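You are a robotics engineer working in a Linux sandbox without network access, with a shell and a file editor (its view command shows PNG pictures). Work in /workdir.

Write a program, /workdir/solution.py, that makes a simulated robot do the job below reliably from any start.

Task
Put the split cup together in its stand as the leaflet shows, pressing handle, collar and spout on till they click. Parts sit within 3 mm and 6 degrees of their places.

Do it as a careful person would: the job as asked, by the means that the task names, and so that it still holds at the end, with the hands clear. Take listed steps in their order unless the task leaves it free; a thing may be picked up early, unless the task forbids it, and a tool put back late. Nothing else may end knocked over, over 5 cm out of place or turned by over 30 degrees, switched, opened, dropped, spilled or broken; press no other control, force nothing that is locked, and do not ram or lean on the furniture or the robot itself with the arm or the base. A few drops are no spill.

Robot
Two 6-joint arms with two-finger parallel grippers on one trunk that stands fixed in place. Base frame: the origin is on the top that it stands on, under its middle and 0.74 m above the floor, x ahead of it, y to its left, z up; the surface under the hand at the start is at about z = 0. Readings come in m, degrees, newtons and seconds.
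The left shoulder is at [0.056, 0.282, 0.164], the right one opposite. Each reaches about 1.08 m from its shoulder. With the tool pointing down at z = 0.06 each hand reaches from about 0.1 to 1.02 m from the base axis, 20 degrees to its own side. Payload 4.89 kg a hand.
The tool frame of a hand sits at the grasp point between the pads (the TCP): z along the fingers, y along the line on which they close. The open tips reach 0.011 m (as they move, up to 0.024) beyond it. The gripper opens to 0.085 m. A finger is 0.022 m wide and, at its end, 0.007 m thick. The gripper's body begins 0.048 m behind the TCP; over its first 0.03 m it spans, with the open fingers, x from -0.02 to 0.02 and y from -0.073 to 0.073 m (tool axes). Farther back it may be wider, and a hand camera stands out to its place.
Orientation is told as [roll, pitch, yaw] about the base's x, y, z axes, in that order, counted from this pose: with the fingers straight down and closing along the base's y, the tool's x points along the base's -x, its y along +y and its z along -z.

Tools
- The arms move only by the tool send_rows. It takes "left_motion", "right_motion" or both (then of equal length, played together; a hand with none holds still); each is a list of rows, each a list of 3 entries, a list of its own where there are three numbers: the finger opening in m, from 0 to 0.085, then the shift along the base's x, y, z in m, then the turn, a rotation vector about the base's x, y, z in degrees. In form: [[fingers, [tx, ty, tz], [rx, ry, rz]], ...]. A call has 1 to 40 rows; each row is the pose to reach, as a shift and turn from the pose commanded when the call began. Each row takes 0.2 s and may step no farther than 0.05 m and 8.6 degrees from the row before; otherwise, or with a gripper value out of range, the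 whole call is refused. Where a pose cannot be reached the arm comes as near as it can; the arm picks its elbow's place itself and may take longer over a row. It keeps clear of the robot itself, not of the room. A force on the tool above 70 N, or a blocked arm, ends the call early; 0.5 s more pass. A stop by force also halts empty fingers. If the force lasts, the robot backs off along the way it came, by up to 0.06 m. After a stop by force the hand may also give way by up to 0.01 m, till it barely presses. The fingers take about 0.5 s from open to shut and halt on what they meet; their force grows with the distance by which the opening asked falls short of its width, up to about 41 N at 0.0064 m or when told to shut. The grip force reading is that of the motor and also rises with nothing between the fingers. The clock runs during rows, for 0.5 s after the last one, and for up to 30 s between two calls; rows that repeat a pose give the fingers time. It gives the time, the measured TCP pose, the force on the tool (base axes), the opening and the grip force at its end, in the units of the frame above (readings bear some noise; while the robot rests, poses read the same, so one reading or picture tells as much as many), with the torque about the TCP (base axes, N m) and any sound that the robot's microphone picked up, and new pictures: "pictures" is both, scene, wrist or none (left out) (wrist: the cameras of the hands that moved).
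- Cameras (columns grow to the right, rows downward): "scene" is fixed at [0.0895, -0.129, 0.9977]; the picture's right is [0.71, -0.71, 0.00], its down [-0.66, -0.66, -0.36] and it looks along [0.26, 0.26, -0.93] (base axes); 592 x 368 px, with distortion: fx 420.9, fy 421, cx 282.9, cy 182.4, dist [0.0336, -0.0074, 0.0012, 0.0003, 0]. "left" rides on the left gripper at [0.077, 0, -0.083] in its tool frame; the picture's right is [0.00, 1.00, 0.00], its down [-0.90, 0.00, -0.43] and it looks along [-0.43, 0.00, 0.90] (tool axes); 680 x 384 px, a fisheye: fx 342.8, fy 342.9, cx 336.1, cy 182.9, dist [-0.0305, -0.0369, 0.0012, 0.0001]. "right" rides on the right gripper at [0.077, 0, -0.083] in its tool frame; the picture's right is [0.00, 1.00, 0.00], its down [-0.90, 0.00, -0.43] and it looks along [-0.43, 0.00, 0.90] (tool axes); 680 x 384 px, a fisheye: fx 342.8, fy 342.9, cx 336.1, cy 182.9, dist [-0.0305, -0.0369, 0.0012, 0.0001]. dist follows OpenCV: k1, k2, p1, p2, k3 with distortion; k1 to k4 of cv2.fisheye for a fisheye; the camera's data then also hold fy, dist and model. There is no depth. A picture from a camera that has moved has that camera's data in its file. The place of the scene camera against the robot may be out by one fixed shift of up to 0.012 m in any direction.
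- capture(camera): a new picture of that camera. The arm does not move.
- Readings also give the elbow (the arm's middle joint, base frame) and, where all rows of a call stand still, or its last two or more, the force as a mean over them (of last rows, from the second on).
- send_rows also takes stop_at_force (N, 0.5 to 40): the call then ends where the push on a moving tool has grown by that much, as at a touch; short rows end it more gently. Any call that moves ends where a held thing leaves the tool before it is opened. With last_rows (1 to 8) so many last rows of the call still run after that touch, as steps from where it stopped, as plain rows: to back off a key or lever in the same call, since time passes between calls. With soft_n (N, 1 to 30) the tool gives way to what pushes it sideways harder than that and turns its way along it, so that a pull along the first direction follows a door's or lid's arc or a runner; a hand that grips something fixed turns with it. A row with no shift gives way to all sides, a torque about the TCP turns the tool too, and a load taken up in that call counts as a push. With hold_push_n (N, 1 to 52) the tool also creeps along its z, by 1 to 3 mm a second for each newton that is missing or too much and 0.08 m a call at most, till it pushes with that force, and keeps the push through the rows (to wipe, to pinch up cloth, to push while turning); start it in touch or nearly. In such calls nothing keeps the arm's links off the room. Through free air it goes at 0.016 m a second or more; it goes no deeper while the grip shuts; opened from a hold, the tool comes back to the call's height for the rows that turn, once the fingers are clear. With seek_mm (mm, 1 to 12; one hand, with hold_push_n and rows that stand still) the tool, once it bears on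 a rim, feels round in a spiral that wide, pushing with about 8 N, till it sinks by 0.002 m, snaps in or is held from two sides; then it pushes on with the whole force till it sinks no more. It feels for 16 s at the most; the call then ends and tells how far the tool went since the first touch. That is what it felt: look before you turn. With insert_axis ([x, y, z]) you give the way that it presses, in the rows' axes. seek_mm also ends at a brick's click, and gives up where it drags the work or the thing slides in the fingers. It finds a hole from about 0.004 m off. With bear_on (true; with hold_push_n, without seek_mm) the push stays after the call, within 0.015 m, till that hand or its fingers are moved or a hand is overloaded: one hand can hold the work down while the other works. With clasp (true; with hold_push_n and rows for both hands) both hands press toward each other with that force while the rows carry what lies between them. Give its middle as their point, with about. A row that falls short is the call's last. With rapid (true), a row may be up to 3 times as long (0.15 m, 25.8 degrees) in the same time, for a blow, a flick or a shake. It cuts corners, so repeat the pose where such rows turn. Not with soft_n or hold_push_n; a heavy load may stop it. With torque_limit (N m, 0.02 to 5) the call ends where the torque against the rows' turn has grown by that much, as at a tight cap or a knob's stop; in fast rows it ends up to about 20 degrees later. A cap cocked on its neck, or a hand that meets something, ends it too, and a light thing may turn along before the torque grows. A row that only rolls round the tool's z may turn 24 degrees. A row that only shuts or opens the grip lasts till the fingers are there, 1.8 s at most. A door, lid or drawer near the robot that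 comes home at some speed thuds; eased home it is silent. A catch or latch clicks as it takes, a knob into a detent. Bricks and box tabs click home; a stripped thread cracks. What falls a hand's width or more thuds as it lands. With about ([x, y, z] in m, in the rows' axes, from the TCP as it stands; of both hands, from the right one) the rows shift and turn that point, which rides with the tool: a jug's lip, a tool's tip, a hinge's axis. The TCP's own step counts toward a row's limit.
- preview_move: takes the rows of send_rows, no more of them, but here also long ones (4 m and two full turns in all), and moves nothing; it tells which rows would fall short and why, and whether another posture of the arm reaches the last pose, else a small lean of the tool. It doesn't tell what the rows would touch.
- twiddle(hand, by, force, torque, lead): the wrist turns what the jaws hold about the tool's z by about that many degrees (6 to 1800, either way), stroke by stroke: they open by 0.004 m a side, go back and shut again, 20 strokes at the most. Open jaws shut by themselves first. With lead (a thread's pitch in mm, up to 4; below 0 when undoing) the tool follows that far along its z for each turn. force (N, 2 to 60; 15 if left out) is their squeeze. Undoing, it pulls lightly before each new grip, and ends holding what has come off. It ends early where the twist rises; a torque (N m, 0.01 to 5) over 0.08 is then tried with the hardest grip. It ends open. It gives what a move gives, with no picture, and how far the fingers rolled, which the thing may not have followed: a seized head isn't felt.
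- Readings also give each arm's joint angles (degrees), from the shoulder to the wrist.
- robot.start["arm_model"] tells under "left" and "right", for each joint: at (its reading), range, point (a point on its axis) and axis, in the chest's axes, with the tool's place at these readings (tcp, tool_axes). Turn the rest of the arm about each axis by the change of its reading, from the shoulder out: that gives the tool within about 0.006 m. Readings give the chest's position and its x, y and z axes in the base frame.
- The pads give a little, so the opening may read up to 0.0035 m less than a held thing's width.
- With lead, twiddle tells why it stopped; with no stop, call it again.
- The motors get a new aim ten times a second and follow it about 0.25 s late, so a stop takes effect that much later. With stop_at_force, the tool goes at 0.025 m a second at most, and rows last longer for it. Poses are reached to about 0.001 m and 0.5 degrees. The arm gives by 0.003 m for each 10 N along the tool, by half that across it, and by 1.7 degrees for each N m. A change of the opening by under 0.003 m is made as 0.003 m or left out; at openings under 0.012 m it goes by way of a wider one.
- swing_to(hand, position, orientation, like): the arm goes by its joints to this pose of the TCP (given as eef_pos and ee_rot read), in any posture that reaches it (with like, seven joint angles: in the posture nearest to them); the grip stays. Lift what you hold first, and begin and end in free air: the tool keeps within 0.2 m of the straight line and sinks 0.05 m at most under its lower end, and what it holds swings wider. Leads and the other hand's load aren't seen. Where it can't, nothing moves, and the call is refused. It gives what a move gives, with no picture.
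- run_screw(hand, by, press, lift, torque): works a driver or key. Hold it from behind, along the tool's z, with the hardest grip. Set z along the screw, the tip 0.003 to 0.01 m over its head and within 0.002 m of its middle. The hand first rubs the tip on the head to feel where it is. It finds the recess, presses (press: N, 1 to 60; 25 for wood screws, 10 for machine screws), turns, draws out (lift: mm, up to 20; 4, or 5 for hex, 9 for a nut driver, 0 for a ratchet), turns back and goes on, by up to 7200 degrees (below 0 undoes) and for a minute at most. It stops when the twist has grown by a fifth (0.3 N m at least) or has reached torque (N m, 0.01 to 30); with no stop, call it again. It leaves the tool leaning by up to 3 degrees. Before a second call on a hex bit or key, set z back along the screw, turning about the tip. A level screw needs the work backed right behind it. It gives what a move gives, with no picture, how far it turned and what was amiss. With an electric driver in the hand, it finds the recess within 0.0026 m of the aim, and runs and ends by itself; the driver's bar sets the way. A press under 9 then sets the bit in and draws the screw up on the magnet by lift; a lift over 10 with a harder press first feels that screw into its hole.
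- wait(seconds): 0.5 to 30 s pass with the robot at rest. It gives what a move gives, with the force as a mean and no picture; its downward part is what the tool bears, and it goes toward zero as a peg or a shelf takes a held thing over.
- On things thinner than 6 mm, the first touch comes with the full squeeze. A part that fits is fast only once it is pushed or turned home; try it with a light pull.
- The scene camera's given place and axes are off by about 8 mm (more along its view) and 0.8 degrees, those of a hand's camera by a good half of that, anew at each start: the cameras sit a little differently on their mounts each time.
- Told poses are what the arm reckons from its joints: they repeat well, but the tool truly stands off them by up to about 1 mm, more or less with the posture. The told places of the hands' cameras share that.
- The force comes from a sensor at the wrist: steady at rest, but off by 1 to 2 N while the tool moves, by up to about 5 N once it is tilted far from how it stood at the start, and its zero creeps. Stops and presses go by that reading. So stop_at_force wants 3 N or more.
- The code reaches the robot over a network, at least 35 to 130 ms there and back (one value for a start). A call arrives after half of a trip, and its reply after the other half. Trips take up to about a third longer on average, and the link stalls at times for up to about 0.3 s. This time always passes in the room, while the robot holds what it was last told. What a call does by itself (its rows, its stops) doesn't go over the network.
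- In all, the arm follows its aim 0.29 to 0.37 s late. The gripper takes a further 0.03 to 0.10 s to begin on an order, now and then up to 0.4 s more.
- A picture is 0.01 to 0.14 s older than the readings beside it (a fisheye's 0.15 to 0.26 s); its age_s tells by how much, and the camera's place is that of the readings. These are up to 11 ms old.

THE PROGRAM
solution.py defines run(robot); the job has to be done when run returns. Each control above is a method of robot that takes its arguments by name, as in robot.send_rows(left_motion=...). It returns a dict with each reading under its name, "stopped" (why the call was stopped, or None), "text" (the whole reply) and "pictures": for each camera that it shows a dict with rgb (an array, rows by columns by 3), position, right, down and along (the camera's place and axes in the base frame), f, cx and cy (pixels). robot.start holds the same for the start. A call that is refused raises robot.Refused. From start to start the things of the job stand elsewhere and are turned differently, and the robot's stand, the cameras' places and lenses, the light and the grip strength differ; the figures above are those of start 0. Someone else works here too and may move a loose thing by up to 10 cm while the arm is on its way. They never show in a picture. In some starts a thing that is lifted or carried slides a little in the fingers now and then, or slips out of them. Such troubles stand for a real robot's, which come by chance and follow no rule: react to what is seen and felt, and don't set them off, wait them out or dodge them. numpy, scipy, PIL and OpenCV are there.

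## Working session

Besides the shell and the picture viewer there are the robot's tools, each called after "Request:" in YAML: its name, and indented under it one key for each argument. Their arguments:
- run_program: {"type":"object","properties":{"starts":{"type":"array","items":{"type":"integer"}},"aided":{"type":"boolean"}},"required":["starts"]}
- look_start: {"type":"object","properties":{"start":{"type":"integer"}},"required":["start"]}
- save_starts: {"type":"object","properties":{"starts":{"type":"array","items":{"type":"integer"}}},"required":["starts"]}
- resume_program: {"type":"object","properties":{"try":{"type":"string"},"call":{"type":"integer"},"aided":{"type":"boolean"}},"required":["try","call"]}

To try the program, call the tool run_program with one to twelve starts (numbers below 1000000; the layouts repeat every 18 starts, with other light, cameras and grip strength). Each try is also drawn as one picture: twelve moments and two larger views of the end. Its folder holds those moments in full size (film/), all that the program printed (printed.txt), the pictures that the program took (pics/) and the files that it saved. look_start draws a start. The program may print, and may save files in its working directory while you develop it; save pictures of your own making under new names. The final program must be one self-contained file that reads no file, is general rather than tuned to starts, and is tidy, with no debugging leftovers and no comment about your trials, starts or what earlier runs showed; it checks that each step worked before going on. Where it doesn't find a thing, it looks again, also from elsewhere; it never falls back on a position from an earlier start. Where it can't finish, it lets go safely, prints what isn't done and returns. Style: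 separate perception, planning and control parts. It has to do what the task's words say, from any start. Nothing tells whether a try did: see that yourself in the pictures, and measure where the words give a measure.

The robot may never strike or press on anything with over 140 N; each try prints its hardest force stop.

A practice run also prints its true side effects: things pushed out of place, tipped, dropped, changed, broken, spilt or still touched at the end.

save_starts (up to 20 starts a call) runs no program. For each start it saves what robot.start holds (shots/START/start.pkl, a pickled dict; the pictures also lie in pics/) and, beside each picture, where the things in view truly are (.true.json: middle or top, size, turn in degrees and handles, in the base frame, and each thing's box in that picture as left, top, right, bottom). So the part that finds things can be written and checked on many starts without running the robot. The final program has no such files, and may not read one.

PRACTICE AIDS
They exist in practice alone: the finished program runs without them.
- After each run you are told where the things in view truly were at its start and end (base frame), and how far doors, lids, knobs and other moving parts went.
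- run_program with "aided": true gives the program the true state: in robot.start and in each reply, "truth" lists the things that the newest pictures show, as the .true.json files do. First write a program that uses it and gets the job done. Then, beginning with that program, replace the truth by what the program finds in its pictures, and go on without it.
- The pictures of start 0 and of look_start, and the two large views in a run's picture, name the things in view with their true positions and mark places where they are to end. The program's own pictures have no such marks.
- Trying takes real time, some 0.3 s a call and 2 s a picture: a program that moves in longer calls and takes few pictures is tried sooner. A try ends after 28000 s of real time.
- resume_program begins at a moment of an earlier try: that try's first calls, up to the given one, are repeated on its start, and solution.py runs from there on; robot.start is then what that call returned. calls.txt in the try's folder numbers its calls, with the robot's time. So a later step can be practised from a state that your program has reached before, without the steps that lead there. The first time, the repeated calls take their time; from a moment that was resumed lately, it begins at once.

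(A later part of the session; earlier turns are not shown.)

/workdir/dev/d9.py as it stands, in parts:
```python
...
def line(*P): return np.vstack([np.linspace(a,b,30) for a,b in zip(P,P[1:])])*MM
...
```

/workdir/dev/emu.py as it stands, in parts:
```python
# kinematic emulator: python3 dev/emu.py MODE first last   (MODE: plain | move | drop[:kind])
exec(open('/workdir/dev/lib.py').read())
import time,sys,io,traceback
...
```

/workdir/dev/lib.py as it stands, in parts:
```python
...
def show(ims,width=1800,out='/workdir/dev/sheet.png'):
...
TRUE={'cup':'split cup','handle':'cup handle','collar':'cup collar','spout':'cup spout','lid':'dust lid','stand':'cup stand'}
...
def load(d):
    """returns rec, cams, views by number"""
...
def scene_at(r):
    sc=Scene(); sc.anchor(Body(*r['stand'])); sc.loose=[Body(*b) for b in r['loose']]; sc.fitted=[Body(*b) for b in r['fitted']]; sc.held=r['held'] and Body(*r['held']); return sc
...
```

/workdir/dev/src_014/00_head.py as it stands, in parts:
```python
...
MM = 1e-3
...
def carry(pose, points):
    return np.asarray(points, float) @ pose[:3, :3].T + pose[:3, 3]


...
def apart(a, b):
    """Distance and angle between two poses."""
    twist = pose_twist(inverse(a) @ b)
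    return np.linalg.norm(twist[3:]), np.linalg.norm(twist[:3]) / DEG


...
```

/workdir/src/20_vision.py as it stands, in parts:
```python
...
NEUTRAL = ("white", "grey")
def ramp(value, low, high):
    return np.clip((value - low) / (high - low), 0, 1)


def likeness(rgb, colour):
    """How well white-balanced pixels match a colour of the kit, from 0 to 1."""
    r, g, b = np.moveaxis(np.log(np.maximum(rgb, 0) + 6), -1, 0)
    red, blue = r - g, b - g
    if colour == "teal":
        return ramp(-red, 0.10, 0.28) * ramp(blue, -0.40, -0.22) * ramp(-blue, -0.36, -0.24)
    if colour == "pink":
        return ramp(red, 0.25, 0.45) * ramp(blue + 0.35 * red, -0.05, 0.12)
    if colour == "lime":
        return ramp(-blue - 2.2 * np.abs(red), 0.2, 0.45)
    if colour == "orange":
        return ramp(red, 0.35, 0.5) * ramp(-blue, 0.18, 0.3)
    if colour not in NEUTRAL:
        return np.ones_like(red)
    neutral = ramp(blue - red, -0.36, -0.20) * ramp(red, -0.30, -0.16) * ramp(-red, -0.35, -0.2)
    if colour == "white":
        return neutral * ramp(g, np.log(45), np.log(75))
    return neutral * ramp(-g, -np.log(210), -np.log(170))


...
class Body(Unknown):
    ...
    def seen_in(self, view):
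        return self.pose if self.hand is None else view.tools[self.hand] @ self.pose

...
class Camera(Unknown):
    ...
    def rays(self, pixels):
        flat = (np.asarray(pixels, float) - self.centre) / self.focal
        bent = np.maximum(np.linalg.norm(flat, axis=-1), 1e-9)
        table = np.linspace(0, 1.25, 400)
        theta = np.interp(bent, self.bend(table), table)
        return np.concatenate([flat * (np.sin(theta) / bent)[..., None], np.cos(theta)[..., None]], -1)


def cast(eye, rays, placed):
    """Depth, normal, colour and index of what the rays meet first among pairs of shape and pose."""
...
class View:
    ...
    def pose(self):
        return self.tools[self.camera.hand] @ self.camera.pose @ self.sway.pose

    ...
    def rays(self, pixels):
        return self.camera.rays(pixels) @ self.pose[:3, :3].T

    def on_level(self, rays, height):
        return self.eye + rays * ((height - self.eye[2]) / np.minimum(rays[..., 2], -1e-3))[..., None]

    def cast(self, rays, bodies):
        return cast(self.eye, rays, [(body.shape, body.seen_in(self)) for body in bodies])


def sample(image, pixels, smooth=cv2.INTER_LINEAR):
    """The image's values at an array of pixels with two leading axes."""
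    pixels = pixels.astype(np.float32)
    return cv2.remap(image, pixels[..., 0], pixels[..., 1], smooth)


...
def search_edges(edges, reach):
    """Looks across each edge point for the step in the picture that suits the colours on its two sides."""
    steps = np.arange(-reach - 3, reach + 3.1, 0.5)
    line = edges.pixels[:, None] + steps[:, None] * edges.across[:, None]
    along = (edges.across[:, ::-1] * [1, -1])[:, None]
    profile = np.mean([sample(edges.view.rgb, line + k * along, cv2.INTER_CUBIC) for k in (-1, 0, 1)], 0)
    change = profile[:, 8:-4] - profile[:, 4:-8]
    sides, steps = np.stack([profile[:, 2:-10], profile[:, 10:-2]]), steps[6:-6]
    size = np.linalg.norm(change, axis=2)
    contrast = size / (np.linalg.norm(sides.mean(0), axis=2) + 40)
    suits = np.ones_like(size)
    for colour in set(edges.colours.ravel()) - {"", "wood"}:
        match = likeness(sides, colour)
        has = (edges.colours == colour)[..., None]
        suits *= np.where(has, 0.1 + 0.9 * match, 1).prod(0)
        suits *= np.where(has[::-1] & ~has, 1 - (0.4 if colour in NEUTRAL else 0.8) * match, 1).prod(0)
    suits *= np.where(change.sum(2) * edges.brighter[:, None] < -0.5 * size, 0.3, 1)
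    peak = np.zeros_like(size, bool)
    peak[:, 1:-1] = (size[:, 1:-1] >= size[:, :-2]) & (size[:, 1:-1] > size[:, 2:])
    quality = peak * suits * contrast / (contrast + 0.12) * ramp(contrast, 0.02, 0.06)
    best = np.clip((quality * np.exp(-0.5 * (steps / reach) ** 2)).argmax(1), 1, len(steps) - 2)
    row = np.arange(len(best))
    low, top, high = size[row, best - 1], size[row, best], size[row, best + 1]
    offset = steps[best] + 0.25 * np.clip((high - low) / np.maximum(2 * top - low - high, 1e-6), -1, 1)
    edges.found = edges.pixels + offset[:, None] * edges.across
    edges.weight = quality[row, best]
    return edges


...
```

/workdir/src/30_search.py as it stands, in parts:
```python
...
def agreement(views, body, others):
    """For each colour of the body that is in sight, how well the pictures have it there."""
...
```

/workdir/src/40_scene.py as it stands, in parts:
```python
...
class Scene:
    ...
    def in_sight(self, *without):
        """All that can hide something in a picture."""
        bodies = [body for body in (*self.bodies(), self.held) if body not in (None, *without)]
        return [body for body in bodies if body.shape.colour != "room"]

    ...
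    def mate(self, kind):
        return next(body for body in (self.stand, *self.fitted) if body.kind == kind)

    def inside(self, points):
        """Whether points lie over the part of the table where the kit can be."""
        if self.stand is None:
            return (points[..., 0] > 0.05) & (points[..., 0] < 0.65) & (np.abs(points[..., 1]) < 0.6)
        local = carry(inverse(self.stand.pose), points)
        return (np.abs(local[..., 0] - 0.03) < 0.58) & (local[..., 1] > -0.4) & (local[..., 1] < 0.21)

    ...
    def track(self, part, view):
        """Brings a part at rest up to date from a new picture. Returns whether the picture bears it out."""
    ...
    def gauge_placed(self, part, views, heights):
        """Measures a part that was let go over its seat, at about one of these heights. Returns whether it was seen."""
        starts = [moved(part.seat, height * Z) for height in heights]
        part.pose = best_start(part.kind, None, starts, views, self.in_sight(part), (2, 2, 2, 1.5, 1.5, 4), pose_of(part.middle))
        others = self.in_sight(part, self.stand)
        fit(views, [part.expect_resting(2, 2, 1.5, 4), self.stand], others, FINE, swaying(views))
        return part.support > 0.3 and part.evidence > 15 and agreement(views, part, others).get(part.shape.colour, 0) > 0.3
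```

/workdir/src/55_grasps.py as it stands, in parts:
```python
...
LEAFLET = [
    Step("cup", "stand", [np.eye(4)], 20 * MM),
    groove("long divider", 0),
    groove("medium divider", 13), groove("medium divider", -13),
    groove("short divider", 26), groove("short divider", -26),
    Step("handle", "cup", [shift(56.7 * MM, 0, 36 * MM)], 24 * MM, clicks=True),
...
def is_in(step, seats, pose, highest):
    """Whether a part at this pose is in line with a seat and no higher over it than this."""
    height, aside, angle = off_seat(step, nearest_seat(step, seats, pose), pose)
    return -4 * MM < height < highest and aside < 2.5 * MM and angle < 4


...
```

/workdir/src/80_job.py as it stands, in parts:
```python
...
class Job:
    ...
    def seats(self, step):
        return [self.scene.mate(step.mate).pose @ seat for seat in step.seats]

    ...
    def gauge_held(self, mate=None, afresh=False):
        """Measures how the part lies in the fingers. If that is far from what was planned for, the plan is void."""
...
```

View /workdir/dev/sheet.png

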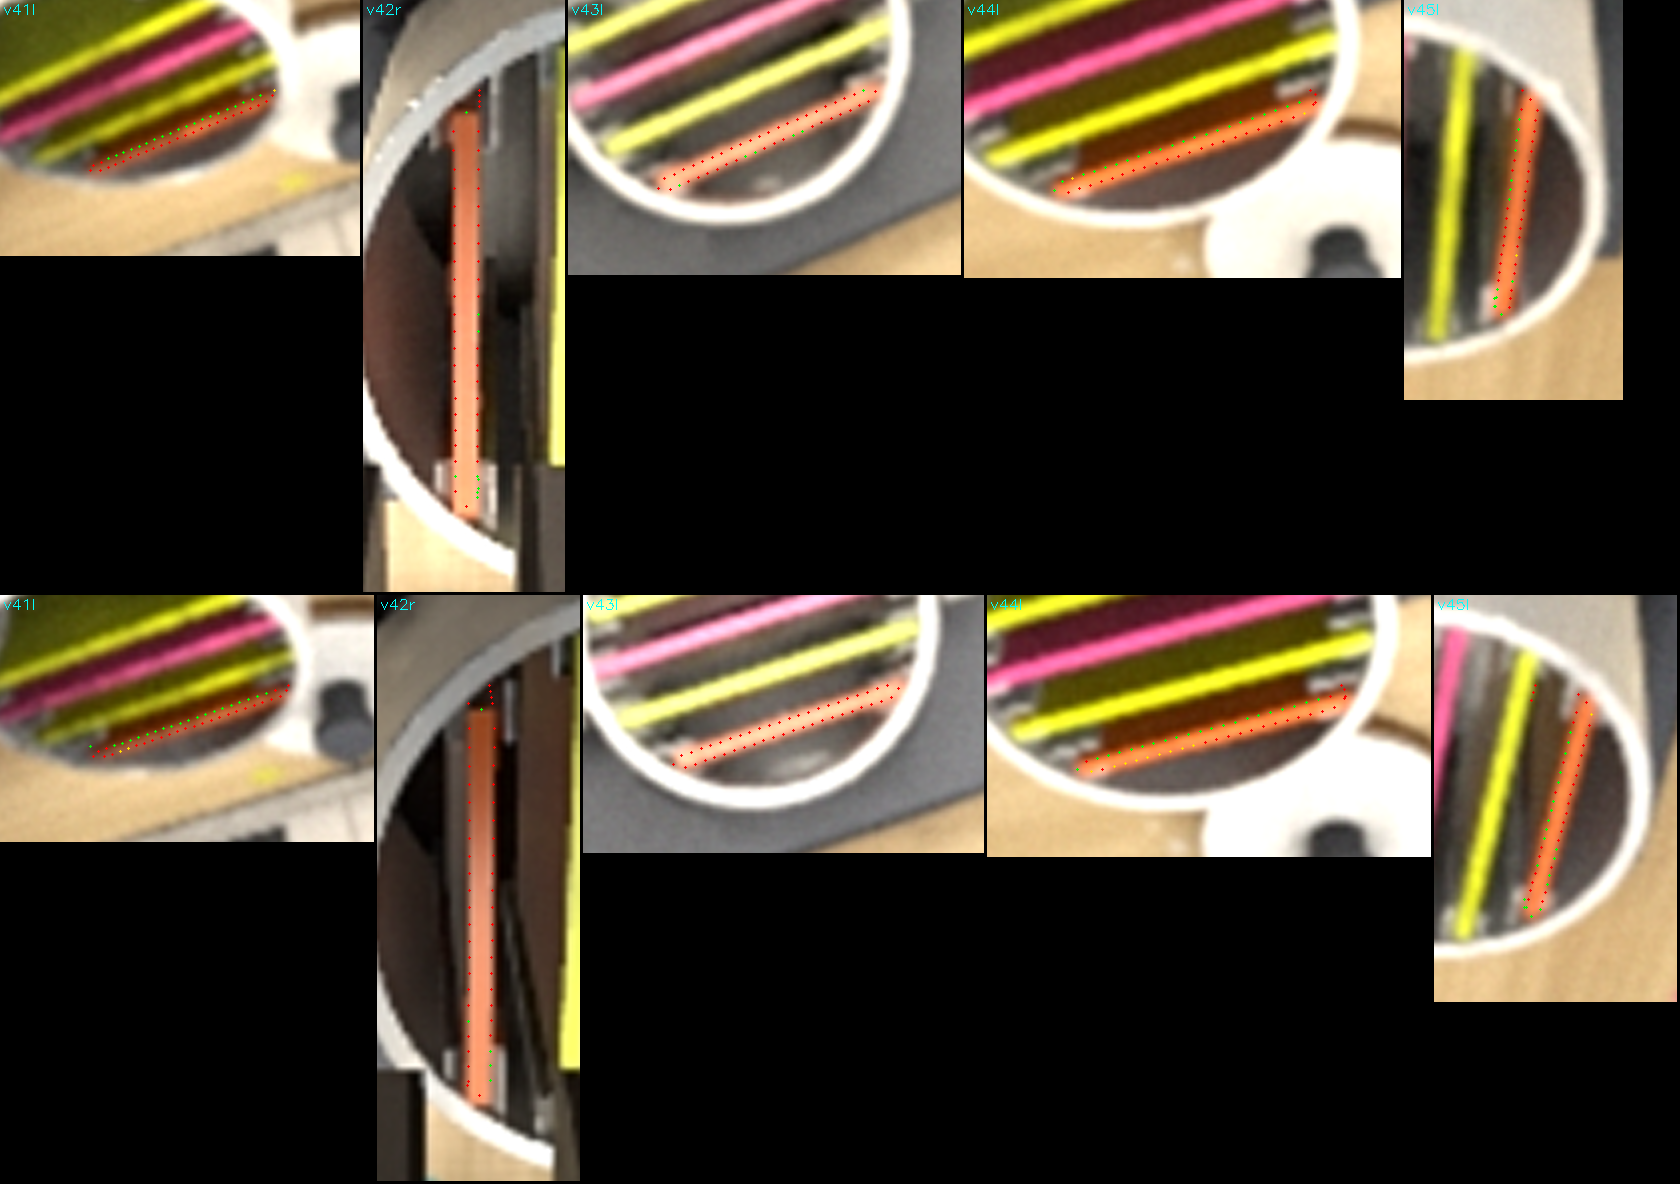

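```bash
cd /workdir && grep -n -B8 -A14 "slipped out" runs/019_start44/log.txt | cut -c1-230; echo; grep -nE "MISHAP|PLAN handle|HELD.*handle|TRACK.*handle|FIND.*handle|HANDOVER|SEAT" runs/019_start51/log.txt | cut -c1-250 | tail -n 42
```

```text
176-PLAN handle 0.9s ('right', 'grasp', '[44.5 19.1 16.1] rpy [180. -45. -90.]', 'w', 14.5, 'lean 46')
177-TRACK v50 True handle [221.1 235.8 16.4] rpy [ 90.4  -2.9 -89.5] sup 0.84 ev 304 vs truth [-0.9 -0.8  0.4] tilt 90
178-  #200 t=401.8 r n=7 g=24 d=[ 15.5  -1.8 -15. ] r=0  -> [185.  192.8  57.3] F [-0.8, -0.6, -0.5] gap 24.0/0.1 
179-  #201 t=404.5 r n=10 g=24 d=[ 20.1  -0.8 -19.6] r=0 {'stop_at_force': 8} -> [205.4 192.   37.8] F [-0.6, 0.0, -0.5] gap 24.0/0.0 
180-  #202 t=406.0 r n=3 g=0 d=[0. 0. 0.] r=0  -> [205.3 192.   37.9] F [-0.7, 0.0, 0.3] gap 14.8/43.8 
181-  #203 t=409.5 r n=14 g=0 d=[ 0.  0. 45.] r=0 {'stop_at_force': 35} -> [205.1 192.   82.3] F [-0.5, -0.4, 0.0] gap 14.8/44.0 
182-SEAT [343.2 3.8 59.2] rpy [ -0.    0.  -89.7] lean 45
183-  #204 t=411.6 r n=30 g=0 d=[ 157.2 -232.7   31.6] r=91  -> [205.5 192.4 238.7] F [0.0, -0.9, -1.1] gap 0.0/35.0 heard: thud | stopped in row 6 (right hand): the held thing left the tool
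184:MISHAP the part slipped out of the fingers
185-  #206 t=414.2 r n=3 g=24 d=[0. 0. 0.] r=0  -> [205.6 192.4 238.6] F [-0.5, -0.9, -0.7] gap 24.0/0.1 
186-  #207 t=419.2 r n=21 g=24 d=[ 214.6 -477.3   31.3] r=46  -> [ 420.3 -284.8  270.1] F [0.2, 0.2, -0.1] gap 24.0/0.0 
187-  #208 t=424.2 l n=21 g=85 d=[ 194.3 -481.9   -0.2] r=85  -> [420.1 284.3 270.1] F [0.1, 0.3, -0.5] gap 85.2/0.0 
188-  #209 t=426.0 l n=5 g=85 d=[-0.   0.3 -0. ] r=0  -> [420.1 284.4 270.1] F [0.2, 0.3, -0.6] gap 85.2/0.0 
189-  #210 t=427.7 r n=5 g=24 d=[-0.1 -0.  -0. ] r=0  -> [ 420.3 -284.8  270.1] F [0.2, 0.2, -0.1] gap 24.0/0.2 
190-  #211 t=430.5 l n=10 g=85 d=[-172.1  -81.3  -13.4] r=34  -> [248.3 203.8 257. ] F [0.2, 0.0, -0.4] gap 85.2/0.1 
191-MISHAP there is no clear way for the left arm
192-MISHAP there is no clear way for the left arm
193-  #214 t=435.0 l n=12 g=85 d=[-116.6    2.7  -75.9] r=46  -> [131.3 206.3 181.1] F [0.9, -0.2, -0.4] gap 85.2/0.0 
194-MISHAP there is no clear way for the left arm
195-  #217 t=441.6 l n=22 g=85 d=[116.3  84.   -0.3] r=118  -> [247.9 290.6 181. ] F [0.0, -0.7, 0.0] gap 85.2/0.1 
196-  #218 t=442.9 l n=3 g=85 d=[2.  2.3 0.1] r=2  -> [249.  292.6 181.1] F [0.0, -0.5, -0.3] gap 85.2/0.1 
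197-FIND v[51, 52, 53] 30.7s handle ['handle [236.4 238.3 18.0] rpy [ 91.4   0.2 -94.2] sup 0.92 ev 287 vs truth [-0.2  0.3 -0.2] tilt 90']
198-  #221 t=479.0 l n=21 g=85 d=[ 86.  260.2  62.2] r=114  -> [335.3 553.3 243.3] F [0.5, -0.6, -0.3] gap 85.2/0.1 

21:FIND v[0, 1, 2, 3, 4, 5, 6, 7] 3.9s handle ['handle [146.7 383.8 17.2] rpy [89.9 -0.1 -4.2] sup 0.93 ev 237 vs truth [-0.3  0.2 -0.8] tilt 90']
36:SEAT [293.4 59.9 23.2] rpy [ -0.   0. -90.] lean 0
63:SEAT [293.8 60.0 26.9] rpy [-0.  -0.1 90. ] lean 15
90:SEAT [306.2 59.3 27.0] rpy [ 0.  -0.  89.8] lean 0
110:SEAT [279.8 59.7 26.8] rpy [-0.  -0.1 90.2] lean 0
130:SEAT [319.0 60.0 27.0] rpy [-0.  -0.  90.4] lean 0
154:SEAT [267.1 59.7 26.9] rpy [-0.  -0.1 90.5] lean 0
171:MISHAP there is no way to take the handle
175:MISHAP there is no clear way for the left arm
176:MISHAP there is no clear way for the left arm
177:MISHAP there is no clear way for the left arm
178:MISHAP there is no clear way for the left arm
179:MISHAP there is no clear way for the left arm
180:MISHAP there is no clear way for the left arm
181:MISHAP there is no clear way for the left arm
183:MISHAP there is no clear way for the left arm
184:MISHAP there is no clear way for the left arm
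186:FIND v[50, 51, 52] 3.1s handle ['handle [146.7 382.4 18.4] rpy [89.7  0.4 -3.7] sup 0.88 ev 297 vs truth [-0.2 -1.1  0.3] tilt 90']
188:PLAN handle 0.3s ('left', 'grasp', '[44.5 19.1 16.1] rpy [180. -45. -90.]', 'w', 14.5, 'lean 45')
189:TRACK v53 True handle [146.3 382.6 17.7] rpy [90.   0.3 -3.9] sup 0.93 ev 404 vs truth [-0.6 -0.9 -0.4] tilt 90
194:SEAT [293.7 3.2 58.9] rpy [  0.    0.1 -89.3] lean 45
199:HELD v[54, 55] True handle [3.7 44.2 28.4] rpy [-122.3    2.5  -90.7] sup 0.86 ev 155 vs truth [0.3 0.4 0.7] tilt 12 at [289.7 2.7 96.2] rpy [ 12.7  -1.4 -87.2] mate [292.5 60.3 23.0] rpy [  0.1  -0.  -89.1] 0.69 2.4s
200:MISHAP the handle has turned in the fingers
202:HANDOVER
207:MISHAP there is no way to pass the handle to the other hand
216:FIND v[56, 57, 58] 16.6s handle ['handle [315.1 215.7 17.9] rpy [  89.4    0.2 -144.4] sup 0.96 ev 305 vs truth [-0.2  0.8 -0.1] tilt 90']
218:PLAN handle 0.4s ('left', 'grasp', '[44.5 18.5 -3.0] rpy [ 90. -90.   0.]', 'w', 14.5, 'lean 1')
219:TRACK v59 False handle [315.1 215.7 17.9] rpy [  89.4    0.2 -144.4] sup 0.96 ev 305 vs truth [ 26.8 -66.2  -0.1] tilt 90
220:MISHAP the handle is not seen where it was
231:FIND v[60, 61, 62] 14.0s handle ['handle [287.6 284.3 18.1] rpy [  90.5   -0.1 -138.7] sup 0.90 ev 352 vs truth [0.1 0.4 0.1] tilt 90']
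233:PLAN handle 0.4s ('left', 'grasp', '[44.5 21.5 -3.0] rpy [ 90. -90.   0.]', 'w', 14.5, 'lean 0')
234:TRACK v63 True handle [287.6 284.7 17.8] rpy [  90.4   -0.1 -138.7] sup 0.88 ev 461 vs truth [ 0.2  0.8 -0.2] tilt 90
239:HANDOVER
244:PLAN handle 0.1s ('right', 'grasp', '[27.0 0.0 47.4] rpy [180.   0.   0.]', 'w', 18.0, 'lean 48')
245:HELD v[64, 65] True handle [3.6 45.2 20.8] rpy [-90.7   0.1 -90.5] sup 0.88 ev 162 vs truth [-1.  -0.3  0.6] tilt 48 at [359.1 -0.2 230.6] rpy [ 44.3 -19.5   0.4] mate None 1.7s
246:TRACK v66 True handle [360.6 0.6 229.9] rpy [ 43.8 -19.6   0.9] sup 0.88 ev 67 vs truth [ 0.5  0.6 -0.1] tilt 48
253:SEAT [293.4 3.7 59.0] rpy [  0.1  -0.  -89.1] lean 0
258:HELD v[67, 68] True handle [-27.3 0.1 47.3] rpy [179.5   0.8   0.3] sup 0.78 ev 123 vs truth [-0.3 -0.3 -0.2] tilt 1 at [293.3 4.1 98.4] rpy [ -0.4  -0.8 -89.1] mate [292.7 60.4 23.2] rpy [ -0.    0.  -89.9] 0.63 2.1s
260:HELD v[69, 70] True handle [-27.1 0.0 47.5] rpy [179.4   1.    0.2] sup 0.77 ev 120 vs truth [-0.1 -0.3  0.3] tilt 1 at [292.7 4.2 89.1] rpy [ -0.2  -0.3 -89.6] mate [292.6 60.4 23.2] rpy [  0.    0.  -89.8] 0.62 0.7s
286:SEAT [292.6 60.4 95.2] rpy [ 0.  -0.   0.2] lean 0
319:SEAT [293.5 116.6 59.1] rpy [ -0.1   0.  -90. ] lean 0
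348:SEAT [293.6 59.9 103.3] rpy [ 0.3 -0.1  0.8] lean 0
```

```bash
cd /workdir && cat > dev/colours.py <<'E'
exec(open('/workdir/dev/lib.py').read())
import sys
D=defaultdict(list)
for d in sorted(glob.glob('runs/018_*')+glob.glob('runs/019_*')+glob.glob('runs/014_*')):
    rec,cams,V=load(d)
    R=[(k,r) for k,r in rec if k in('plan','gauge_held','gauge_placed','track')]
    if not R: continue
    bad=d[-2:] in('49','54')
    def take(v,sc,bg=False):
        bodies=sc.in_sight()+v.grippers
        h,w=v.lit.shape; px=np.stack(np.meshgrid(np.arange(0,w,3.),np.arange(0,h,3.)),-1); rays=v.rays(px)
        dep,n,col,own=v.cast(rays.reshape(-1,3),bodies); col=col.reshape(px.shape[:2]); rgb=sample(v.rgb,px); lit=sample(v.lit,px,cv2.INTER_NEAREST)>0
        for c in set(col.ravel())-{'black'}:
            m=(col==c)&lit
            if c=='': m&=sc.inside(v.on_level(rays,0))&(v.on_level(rays,0)[...,0]>.1)
            if c not in('orange','pink','lime'): m=cv2.erode(m.astype(np.uint8),np.ones((3,3),np.uint8))>0
            p=rgb[m]
            if len(p): D[c].append(p[np.random.default_rng(0).permutation(len(p))[:150]])
    sc=scene_at(R[0][1])
    for n in range(8):
        if n in V and n<min(R[0][1].get('n',8),8): take(V[n],sc)
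    for i,(k,r) in enumerate(R[:-1]):
        if k=='gauge_placed' and not(bad and i>22):
            sc=scene_at(R[i+1][1])
            if R[i+1][0]!='plan': continue
            for x in r['args'][1]: take(V[x[1]],sc)
pickle.dump({k:np.vstack(v) for k,v in D.items()},open('/tmp/col.pkl','wb'))
E
time python3 dev/colours.py; cat > dev/m.py <<'E'
exec(open('/workdir/dev/lib.py').read())
D=pickle.load(open('/tmp/col.pkl','rb')); ims=[]
for c,p in D.items():
    r,g,b=np.log(np.maximum(p,0)+6).T; H=np.histogram2d(-(b-g),r-g,bins=(180,180),range=((-1,2.6),(-1.8,1.8)))[0]
    im=cv2.applyColorMap(np.clip(np.log1p(H)*45,0,255).astype(np.uint8),cv2.COLORMAP_INFERNO); im=cv2.resize(im,None,fx=2.4,fy=2.4,interpolation=0)
    for t in np.arange(-2,2.6,.5):
        cv2.line(im,(int((t+1.8)*120),0),(int((t+1.8)*120),432),(90,90,90) if t else (200,200,200),1); cv2.line(im,(0,int((t+1)*120)),(432,int((t+1)*120)),(90,90,90) if t else (200,200,200),1)
    cv2.putText(im,f'{c or "table"} {len(p)}',(3,14),0,.5,(255,255,0),1); ims.append(im)
    print(c,len(p),{k:round(float(likeness(p,k).mean()),3) for k in('teal','pink','lime','orange','white','grey')})
show(ims,1760)
E
python3 dev/m.py
```

```text
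 73500 {'teal': 0.0, 'pink': 0.002, 'lime': 0.0, 'orange': 0.0, 'white': 0.005, 'grey': 0.009}
pink 41143 {'teal': 0.001, 'pink': 0.748, 'lime': 0.027, 'orange': 0.029, 'white': 0.022, 'grey': 0.029}
lime 59398 {'teal': 0.002, 'pink': 0.028, 'lime': 0.841, 'orange': 0.022, 'white': 0.009, 'grey': 0.012}
teal 57184 {'teal': 0.996, 'pink': 0.0, 'lime': 0.0, 'orange': 0.0, 'white': 0.006, 'grey': 0.005}
wood 73500 {'teal': 0.0, 'pink': 0.001, 'lime': 0.002, 'orange': 0.002, 'white': 0.022, 'grey': 0.001}
white 72703 {'teal': 0.001, 'pink': 0.003, 'lime': 0.005, 'orange': 0.001, 'white': 0.754, 'grey': 0.564}
grey 73496 {'teal': 0.0, 'pink': 0.0, 'lime': 0.0, 'orange': 0.0, 'white': 0.73, 'grey': 0.995}
orange 32804 {'teal': 0.003, 'pink': 0.0, 'lime': 0.039, 'orange': 0.842, 'white': 0.007, 'grey': 0.012}
real	1m22.507s
user	1m49.716s
sys	0m2.659s
```

View /workdir/dev/sheet.png

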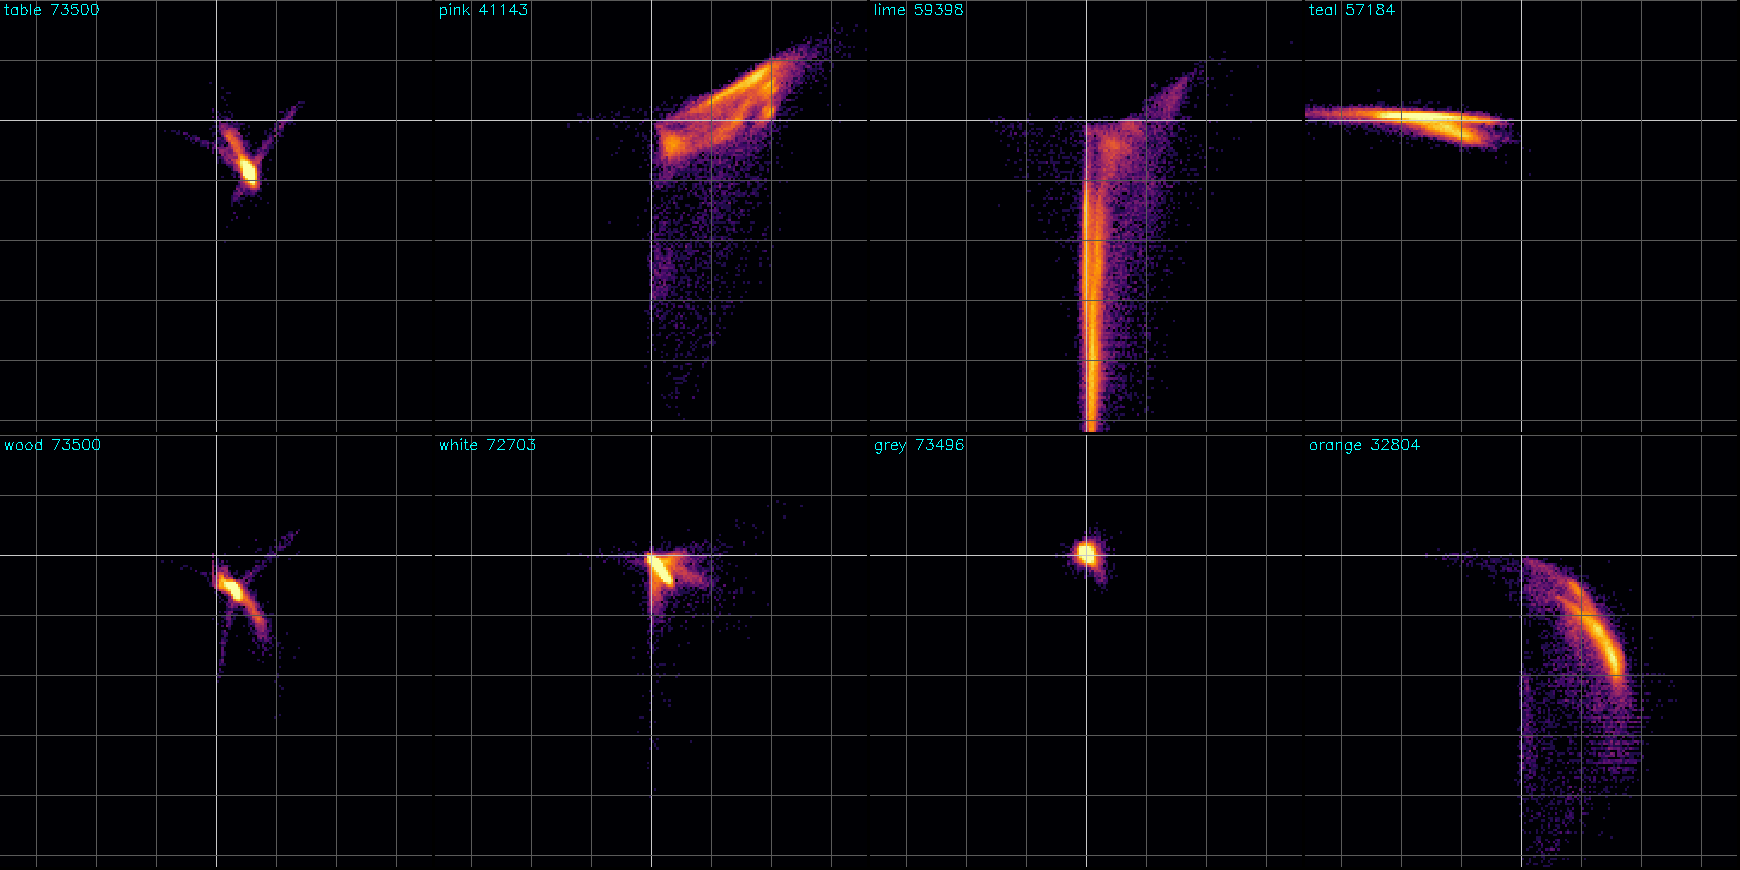

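```bash
cd /workdir && cat > dev/reg.py <<'E'
# regression of recorded perception calls: python3 dev/reg.py NAMES glob...
exec(open('/workdir/dev/lib.py').read())
import sys
from multiprocessing import Pool
def one(d):
    rec,cams,V=load(d); out=[]; n=0
    for k,r in rec:
        if k=='gauge_placed': n+=1
        if d[-2:] in('49','54') and n>6: break
        if k not in sys.argv[1].split(','): continue
        sc=scene_at(r); a=r['args']
        if k=='gauge_placed':
            part=sc.fitted[-1]; views=[V[x[1]] for x in a[1]]; step=LEAFLET[min(len(sc.fitted)-1,9)]
            part.seat=sc.mate(step.mate).pose@step.seats[0]; ok=sc.gauge_placed(part,views,a[2]); pose=part.pose
            extra=(agreement(views,part,sc.in_sight(part)).get(part.shape.colour,0),is_in(step,[part.seat],part.pose,2.5*MM))
        elif k=='track':
            part=min(sc.loose,key=lambda b:apart(b.pose,a[0][1][1])[0],default=None)
            if part is None or apart(part.pose,a[0][1][1])[0]>1e-6: continue
            part.views=[V[i] for i in a[0][2]]; views=[V[a[1][1]]]; ok=sc.track(part,views[0]); pose=part.pose; extra=(agreement(views,part,sc.in_sight(part)).get(part.shape.colour,0),True)
        else:
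            views=[V[x[1]] for x in a[0]]; mate=None if a[1] is None else sc.mate(a[1][1][0])
            if mate is not None: mate.seat=mate.pose.copy()
            ok=sc.gauge_held(views,mate,a[2]); part=sc.held; pose=part.seen_in(views[0]); extra=(1,True)
        T=[t for v in views for t in v.truth if t['name']==TRUE.get(part.kind,part.kind)]; m=carry(pose,part.shape.middle)
        e=min([(m-t['centre'])/MM for t in T],key=np.linalg.norm,default=np.zeros(3))
        out.append((k,part.kind,d[5:],views[0].n,bool(ok),part.support,part.evidence,*extra,e))
    return out
D=sorted(sum((glob.glob(g) for g in sys.argv[2:]),[]))
with Pool(2) as p: O=sum(p.map(one,D,1),[])
for key in sorted({o[:2] for o in O}):
    G=[o for o in O if o[:2]==key]; ok=[o for o in G if o[4]]; E=np.array([o[-1] for o in ok])
    print('%-13s %-15s n=%3d ok=%3d home=%3d sup min %.2f med %.2f ev min %3d agree min %.2f'%(*key,len(G),len(ok),sum(o[8] for o in G),min(o[5] for o in G),np.median([o[5] for o in G]),min(o[6] for o in G),min(o[7] for o in G)),'bias',E.mean(0).round(1),'sd',E.std(0).round(1),'max',np.abs(E).max(0).round(1),[o[2:4] for o in G if not(o[4] and o[8])][:4])
E
export OMP_NUM_THREADS=1; time python3 dev/reg.py gauge_placed 'runs/018_*' 'runs/019_*'
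python3 - <<'E'
import re
p='/workdir/src/20_vision.py'; s=open(p).read()
s=s.replace("return ramp(red, 0.35, 0.5) * ramp(-blue, 0.18, 0.3)","return np.maximum(ramp(red, 0.38, 0.52), ramp(red + 0.6 * blue, 0.07, 0.17)) * ramp(-blue - 0.3 * red, 0, 0.08)")
s=s.replace("(0.4 if colour in NEUTRAL else 0.8)","(0.4 if colour in NEUTRAL else 0.7)")
open(p,'w').write(s)
E
python3 dev/reg.py gauge_placed 'runs/018_*' 'runs/019_*'; python3 dev/m.py
```

```text
gauge_placed  collar          n= 10 ok= 10 home= 10 sup min 0.56 med 0.60 ev min 309 agree min 0.90 bias [ 0.   0.5 -0.3] sd [0.3 0.5 0.2] max [0.6 1.3 0.7] []
gauge_placed  cup             n= 12 ok= 12 home= 12 sup min 0.62 med 0.69 ev min 418 agree min 0.59 bias [0.4 0.1 0.3] sd [0.4 0.4 0.2] max [1.1 1.  0.6] []
gauge_placed  handle          n= 10 ok= 10 home= 10 sup min 0.76 med 0.81 ev min  70 agree min 0.95 bias [ 0.5 -0.2  0.1] sd [0.5 0.3 0.4] max [1.4 0.6 0.8] []
gauge_placed  lid             n= 10 ok= 10 home= 10 sup min 0.72 med 0.76 ev min 256 agree min 0.98 bias [ 0.3  0.4 -0.2] sd [0.5 0.4 0.3] max [1.2 1.1 0.7] []
gauge_placed  long divider    n= 12 ok= 12 home= 12 sup min 0.42 med 0.54 ev min  56 agree min 0.93 bias [ 0.5 -0.1 -1. ] sd [0.5 1.  0.4] max [1.  1.9 1.7] []
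gauge_placed  medium divider  n= 24 ok= 24 home= 24 sup min 0.39 med 0.56 ev min  49 agree min 0.80 bias [ 0.4 -0.  -0.9] sd [0.5 0.9 0.5] max [1.5 2.4 2.5] []
gauge_placed  short divider   n= 24 ok= 20 home= 24 sup min 0.27 med 0.43 ev min  27 agree min 0.24 bias [ 0.5 -0.3 -0.8] sd [0.5 0.9 0.3] max [1.5 1.9 1.8] [('019_start49', 41), ('019_start49', 43), ('019_start54', 41), ('019_start54', 43)]
gauge_placed  spout           n= 10 ok= 10 home= 10 sup min 0.80 med 0.82 ev min 234 agree min 0.97 bias [ 0.3  0.8 -1. ] sd [0.3 0.5 0.2] max [0.8 1.4 1.3] []
gauge_placed  collar          n= 10 ok= 10 home= 10 sup min 0.57 med 0.60 ev min 315 agree min 0.90 bias [ 0.1  0.5 -0.3] sd [0.3 0.5 0.2] max [0.6 1.3 0.7] []
gauge_placed  cup             n= 12 ok= 12 home= 12 sup min 0.62 med 0.69 ev min 419 agree min 0.59 bias [0.4 0.1 0.3] sd [0.4 0.4 0.2] max [1.1 1.  0.6] []
gauge_placed  handle          n= 10 ok= 10 home= 10 sup min 0.76 med 0.81 ev min  70 agree min 0.95 bias [ 0.5 -0.2  0.1] sd [0.5 0.3 0.4] max [1.4 0.6 0.8] []
gauge_placed  lid             n= 10 ok= 10 home= 10 sup min 0.71 med 0.76 ev min 253 agree min 0.98 bias [ 0.3  0.4 -0.2] sd [0.5 0.4 0.4] max [1.2 1.1 0.7] []
gauge_placed  long divider    n= 12 ok= 12 home= 12 sup min 0.42 med 0.53 ev min  55 agree min 0.93 bias [ 0.5 -0.1 -1. ] sd [0.5 1.  0.4] max [1.  1.9 1.7] []
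gauge_placed  medium divider  n= 24 ok= 24 home= 24 sup min 0.38 med 0.56 ev min  47 agree min 0.79 bias [ 0.4 -0.  -0.9] sd [0.5 0.8 0.5] max [1.5 1.9 2.5] []
gauge_placed  short divider   n= 24 ok= 24 home= 24 sup min 0.35 med 0.45 ev min  35 agree min 0.75 bias [ 0.3 -0.3 -0.7] sd [0.6 0.9 0.6] max [1.5 2.2 1.8] []
gauge_placed  spout           n= 10 ok= 10 home= 10 sup min 0.80 med 0.82 ev min 234 agree min 0.97 bias [ 0.3  0.8 -1. ] sd [0.3 0.5 0.2] max [0.8 1.4 1.3] []
 73500 {'teal': 0.0, 'pink': 0.002, 'lime': 0.0, 'orange': 0.005, 'white': 0.005, 'grey': 0.009}
pink 41143 {'teal': 0.001, 'pink': 0.748, 'lime': 0.027, 'orange': 0.069, 'white': 0.022, 'grey': 0.029}
lime 59398 {'teal': 0.002, 'pink': 0.028, 'lime': 0.841, 'orange': 0.04, 'white': 0.009, 'grey': 0.012}
teal 57184 {'teal': 0.996, 'pink': 0.0, 'lime': 0.0, 'orange': 0.0, 'white': 0.006, 'grey': 0.005}
wood 73500 {'teal': 0.0, 'pink': 0.001, 'lime': 0.002, 'orange': 0.002, 'white': 0.022, 'grey': 0.001}
white 72703 {'teal': 0.001, 'pink': 0.003, 'lime': 0.005, 'orange': 0.012, 'white': 0.754, 'grey': 0.564}
grey 73496 {'teal': 0.0, 'pink': 0.0, 'lime': 0.0, 'orange': 0.0, 'white': 0.73, 'grey': 0.995}
orange 32804 {'teal': 0.003, 'pink': 0.0, 'lime': 0.039, 'orange': 0.885, 'white': 0.007, 'grey': 0.012}
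real	0m48.414s
user	1m29.110s
sys	0m2.344s
```

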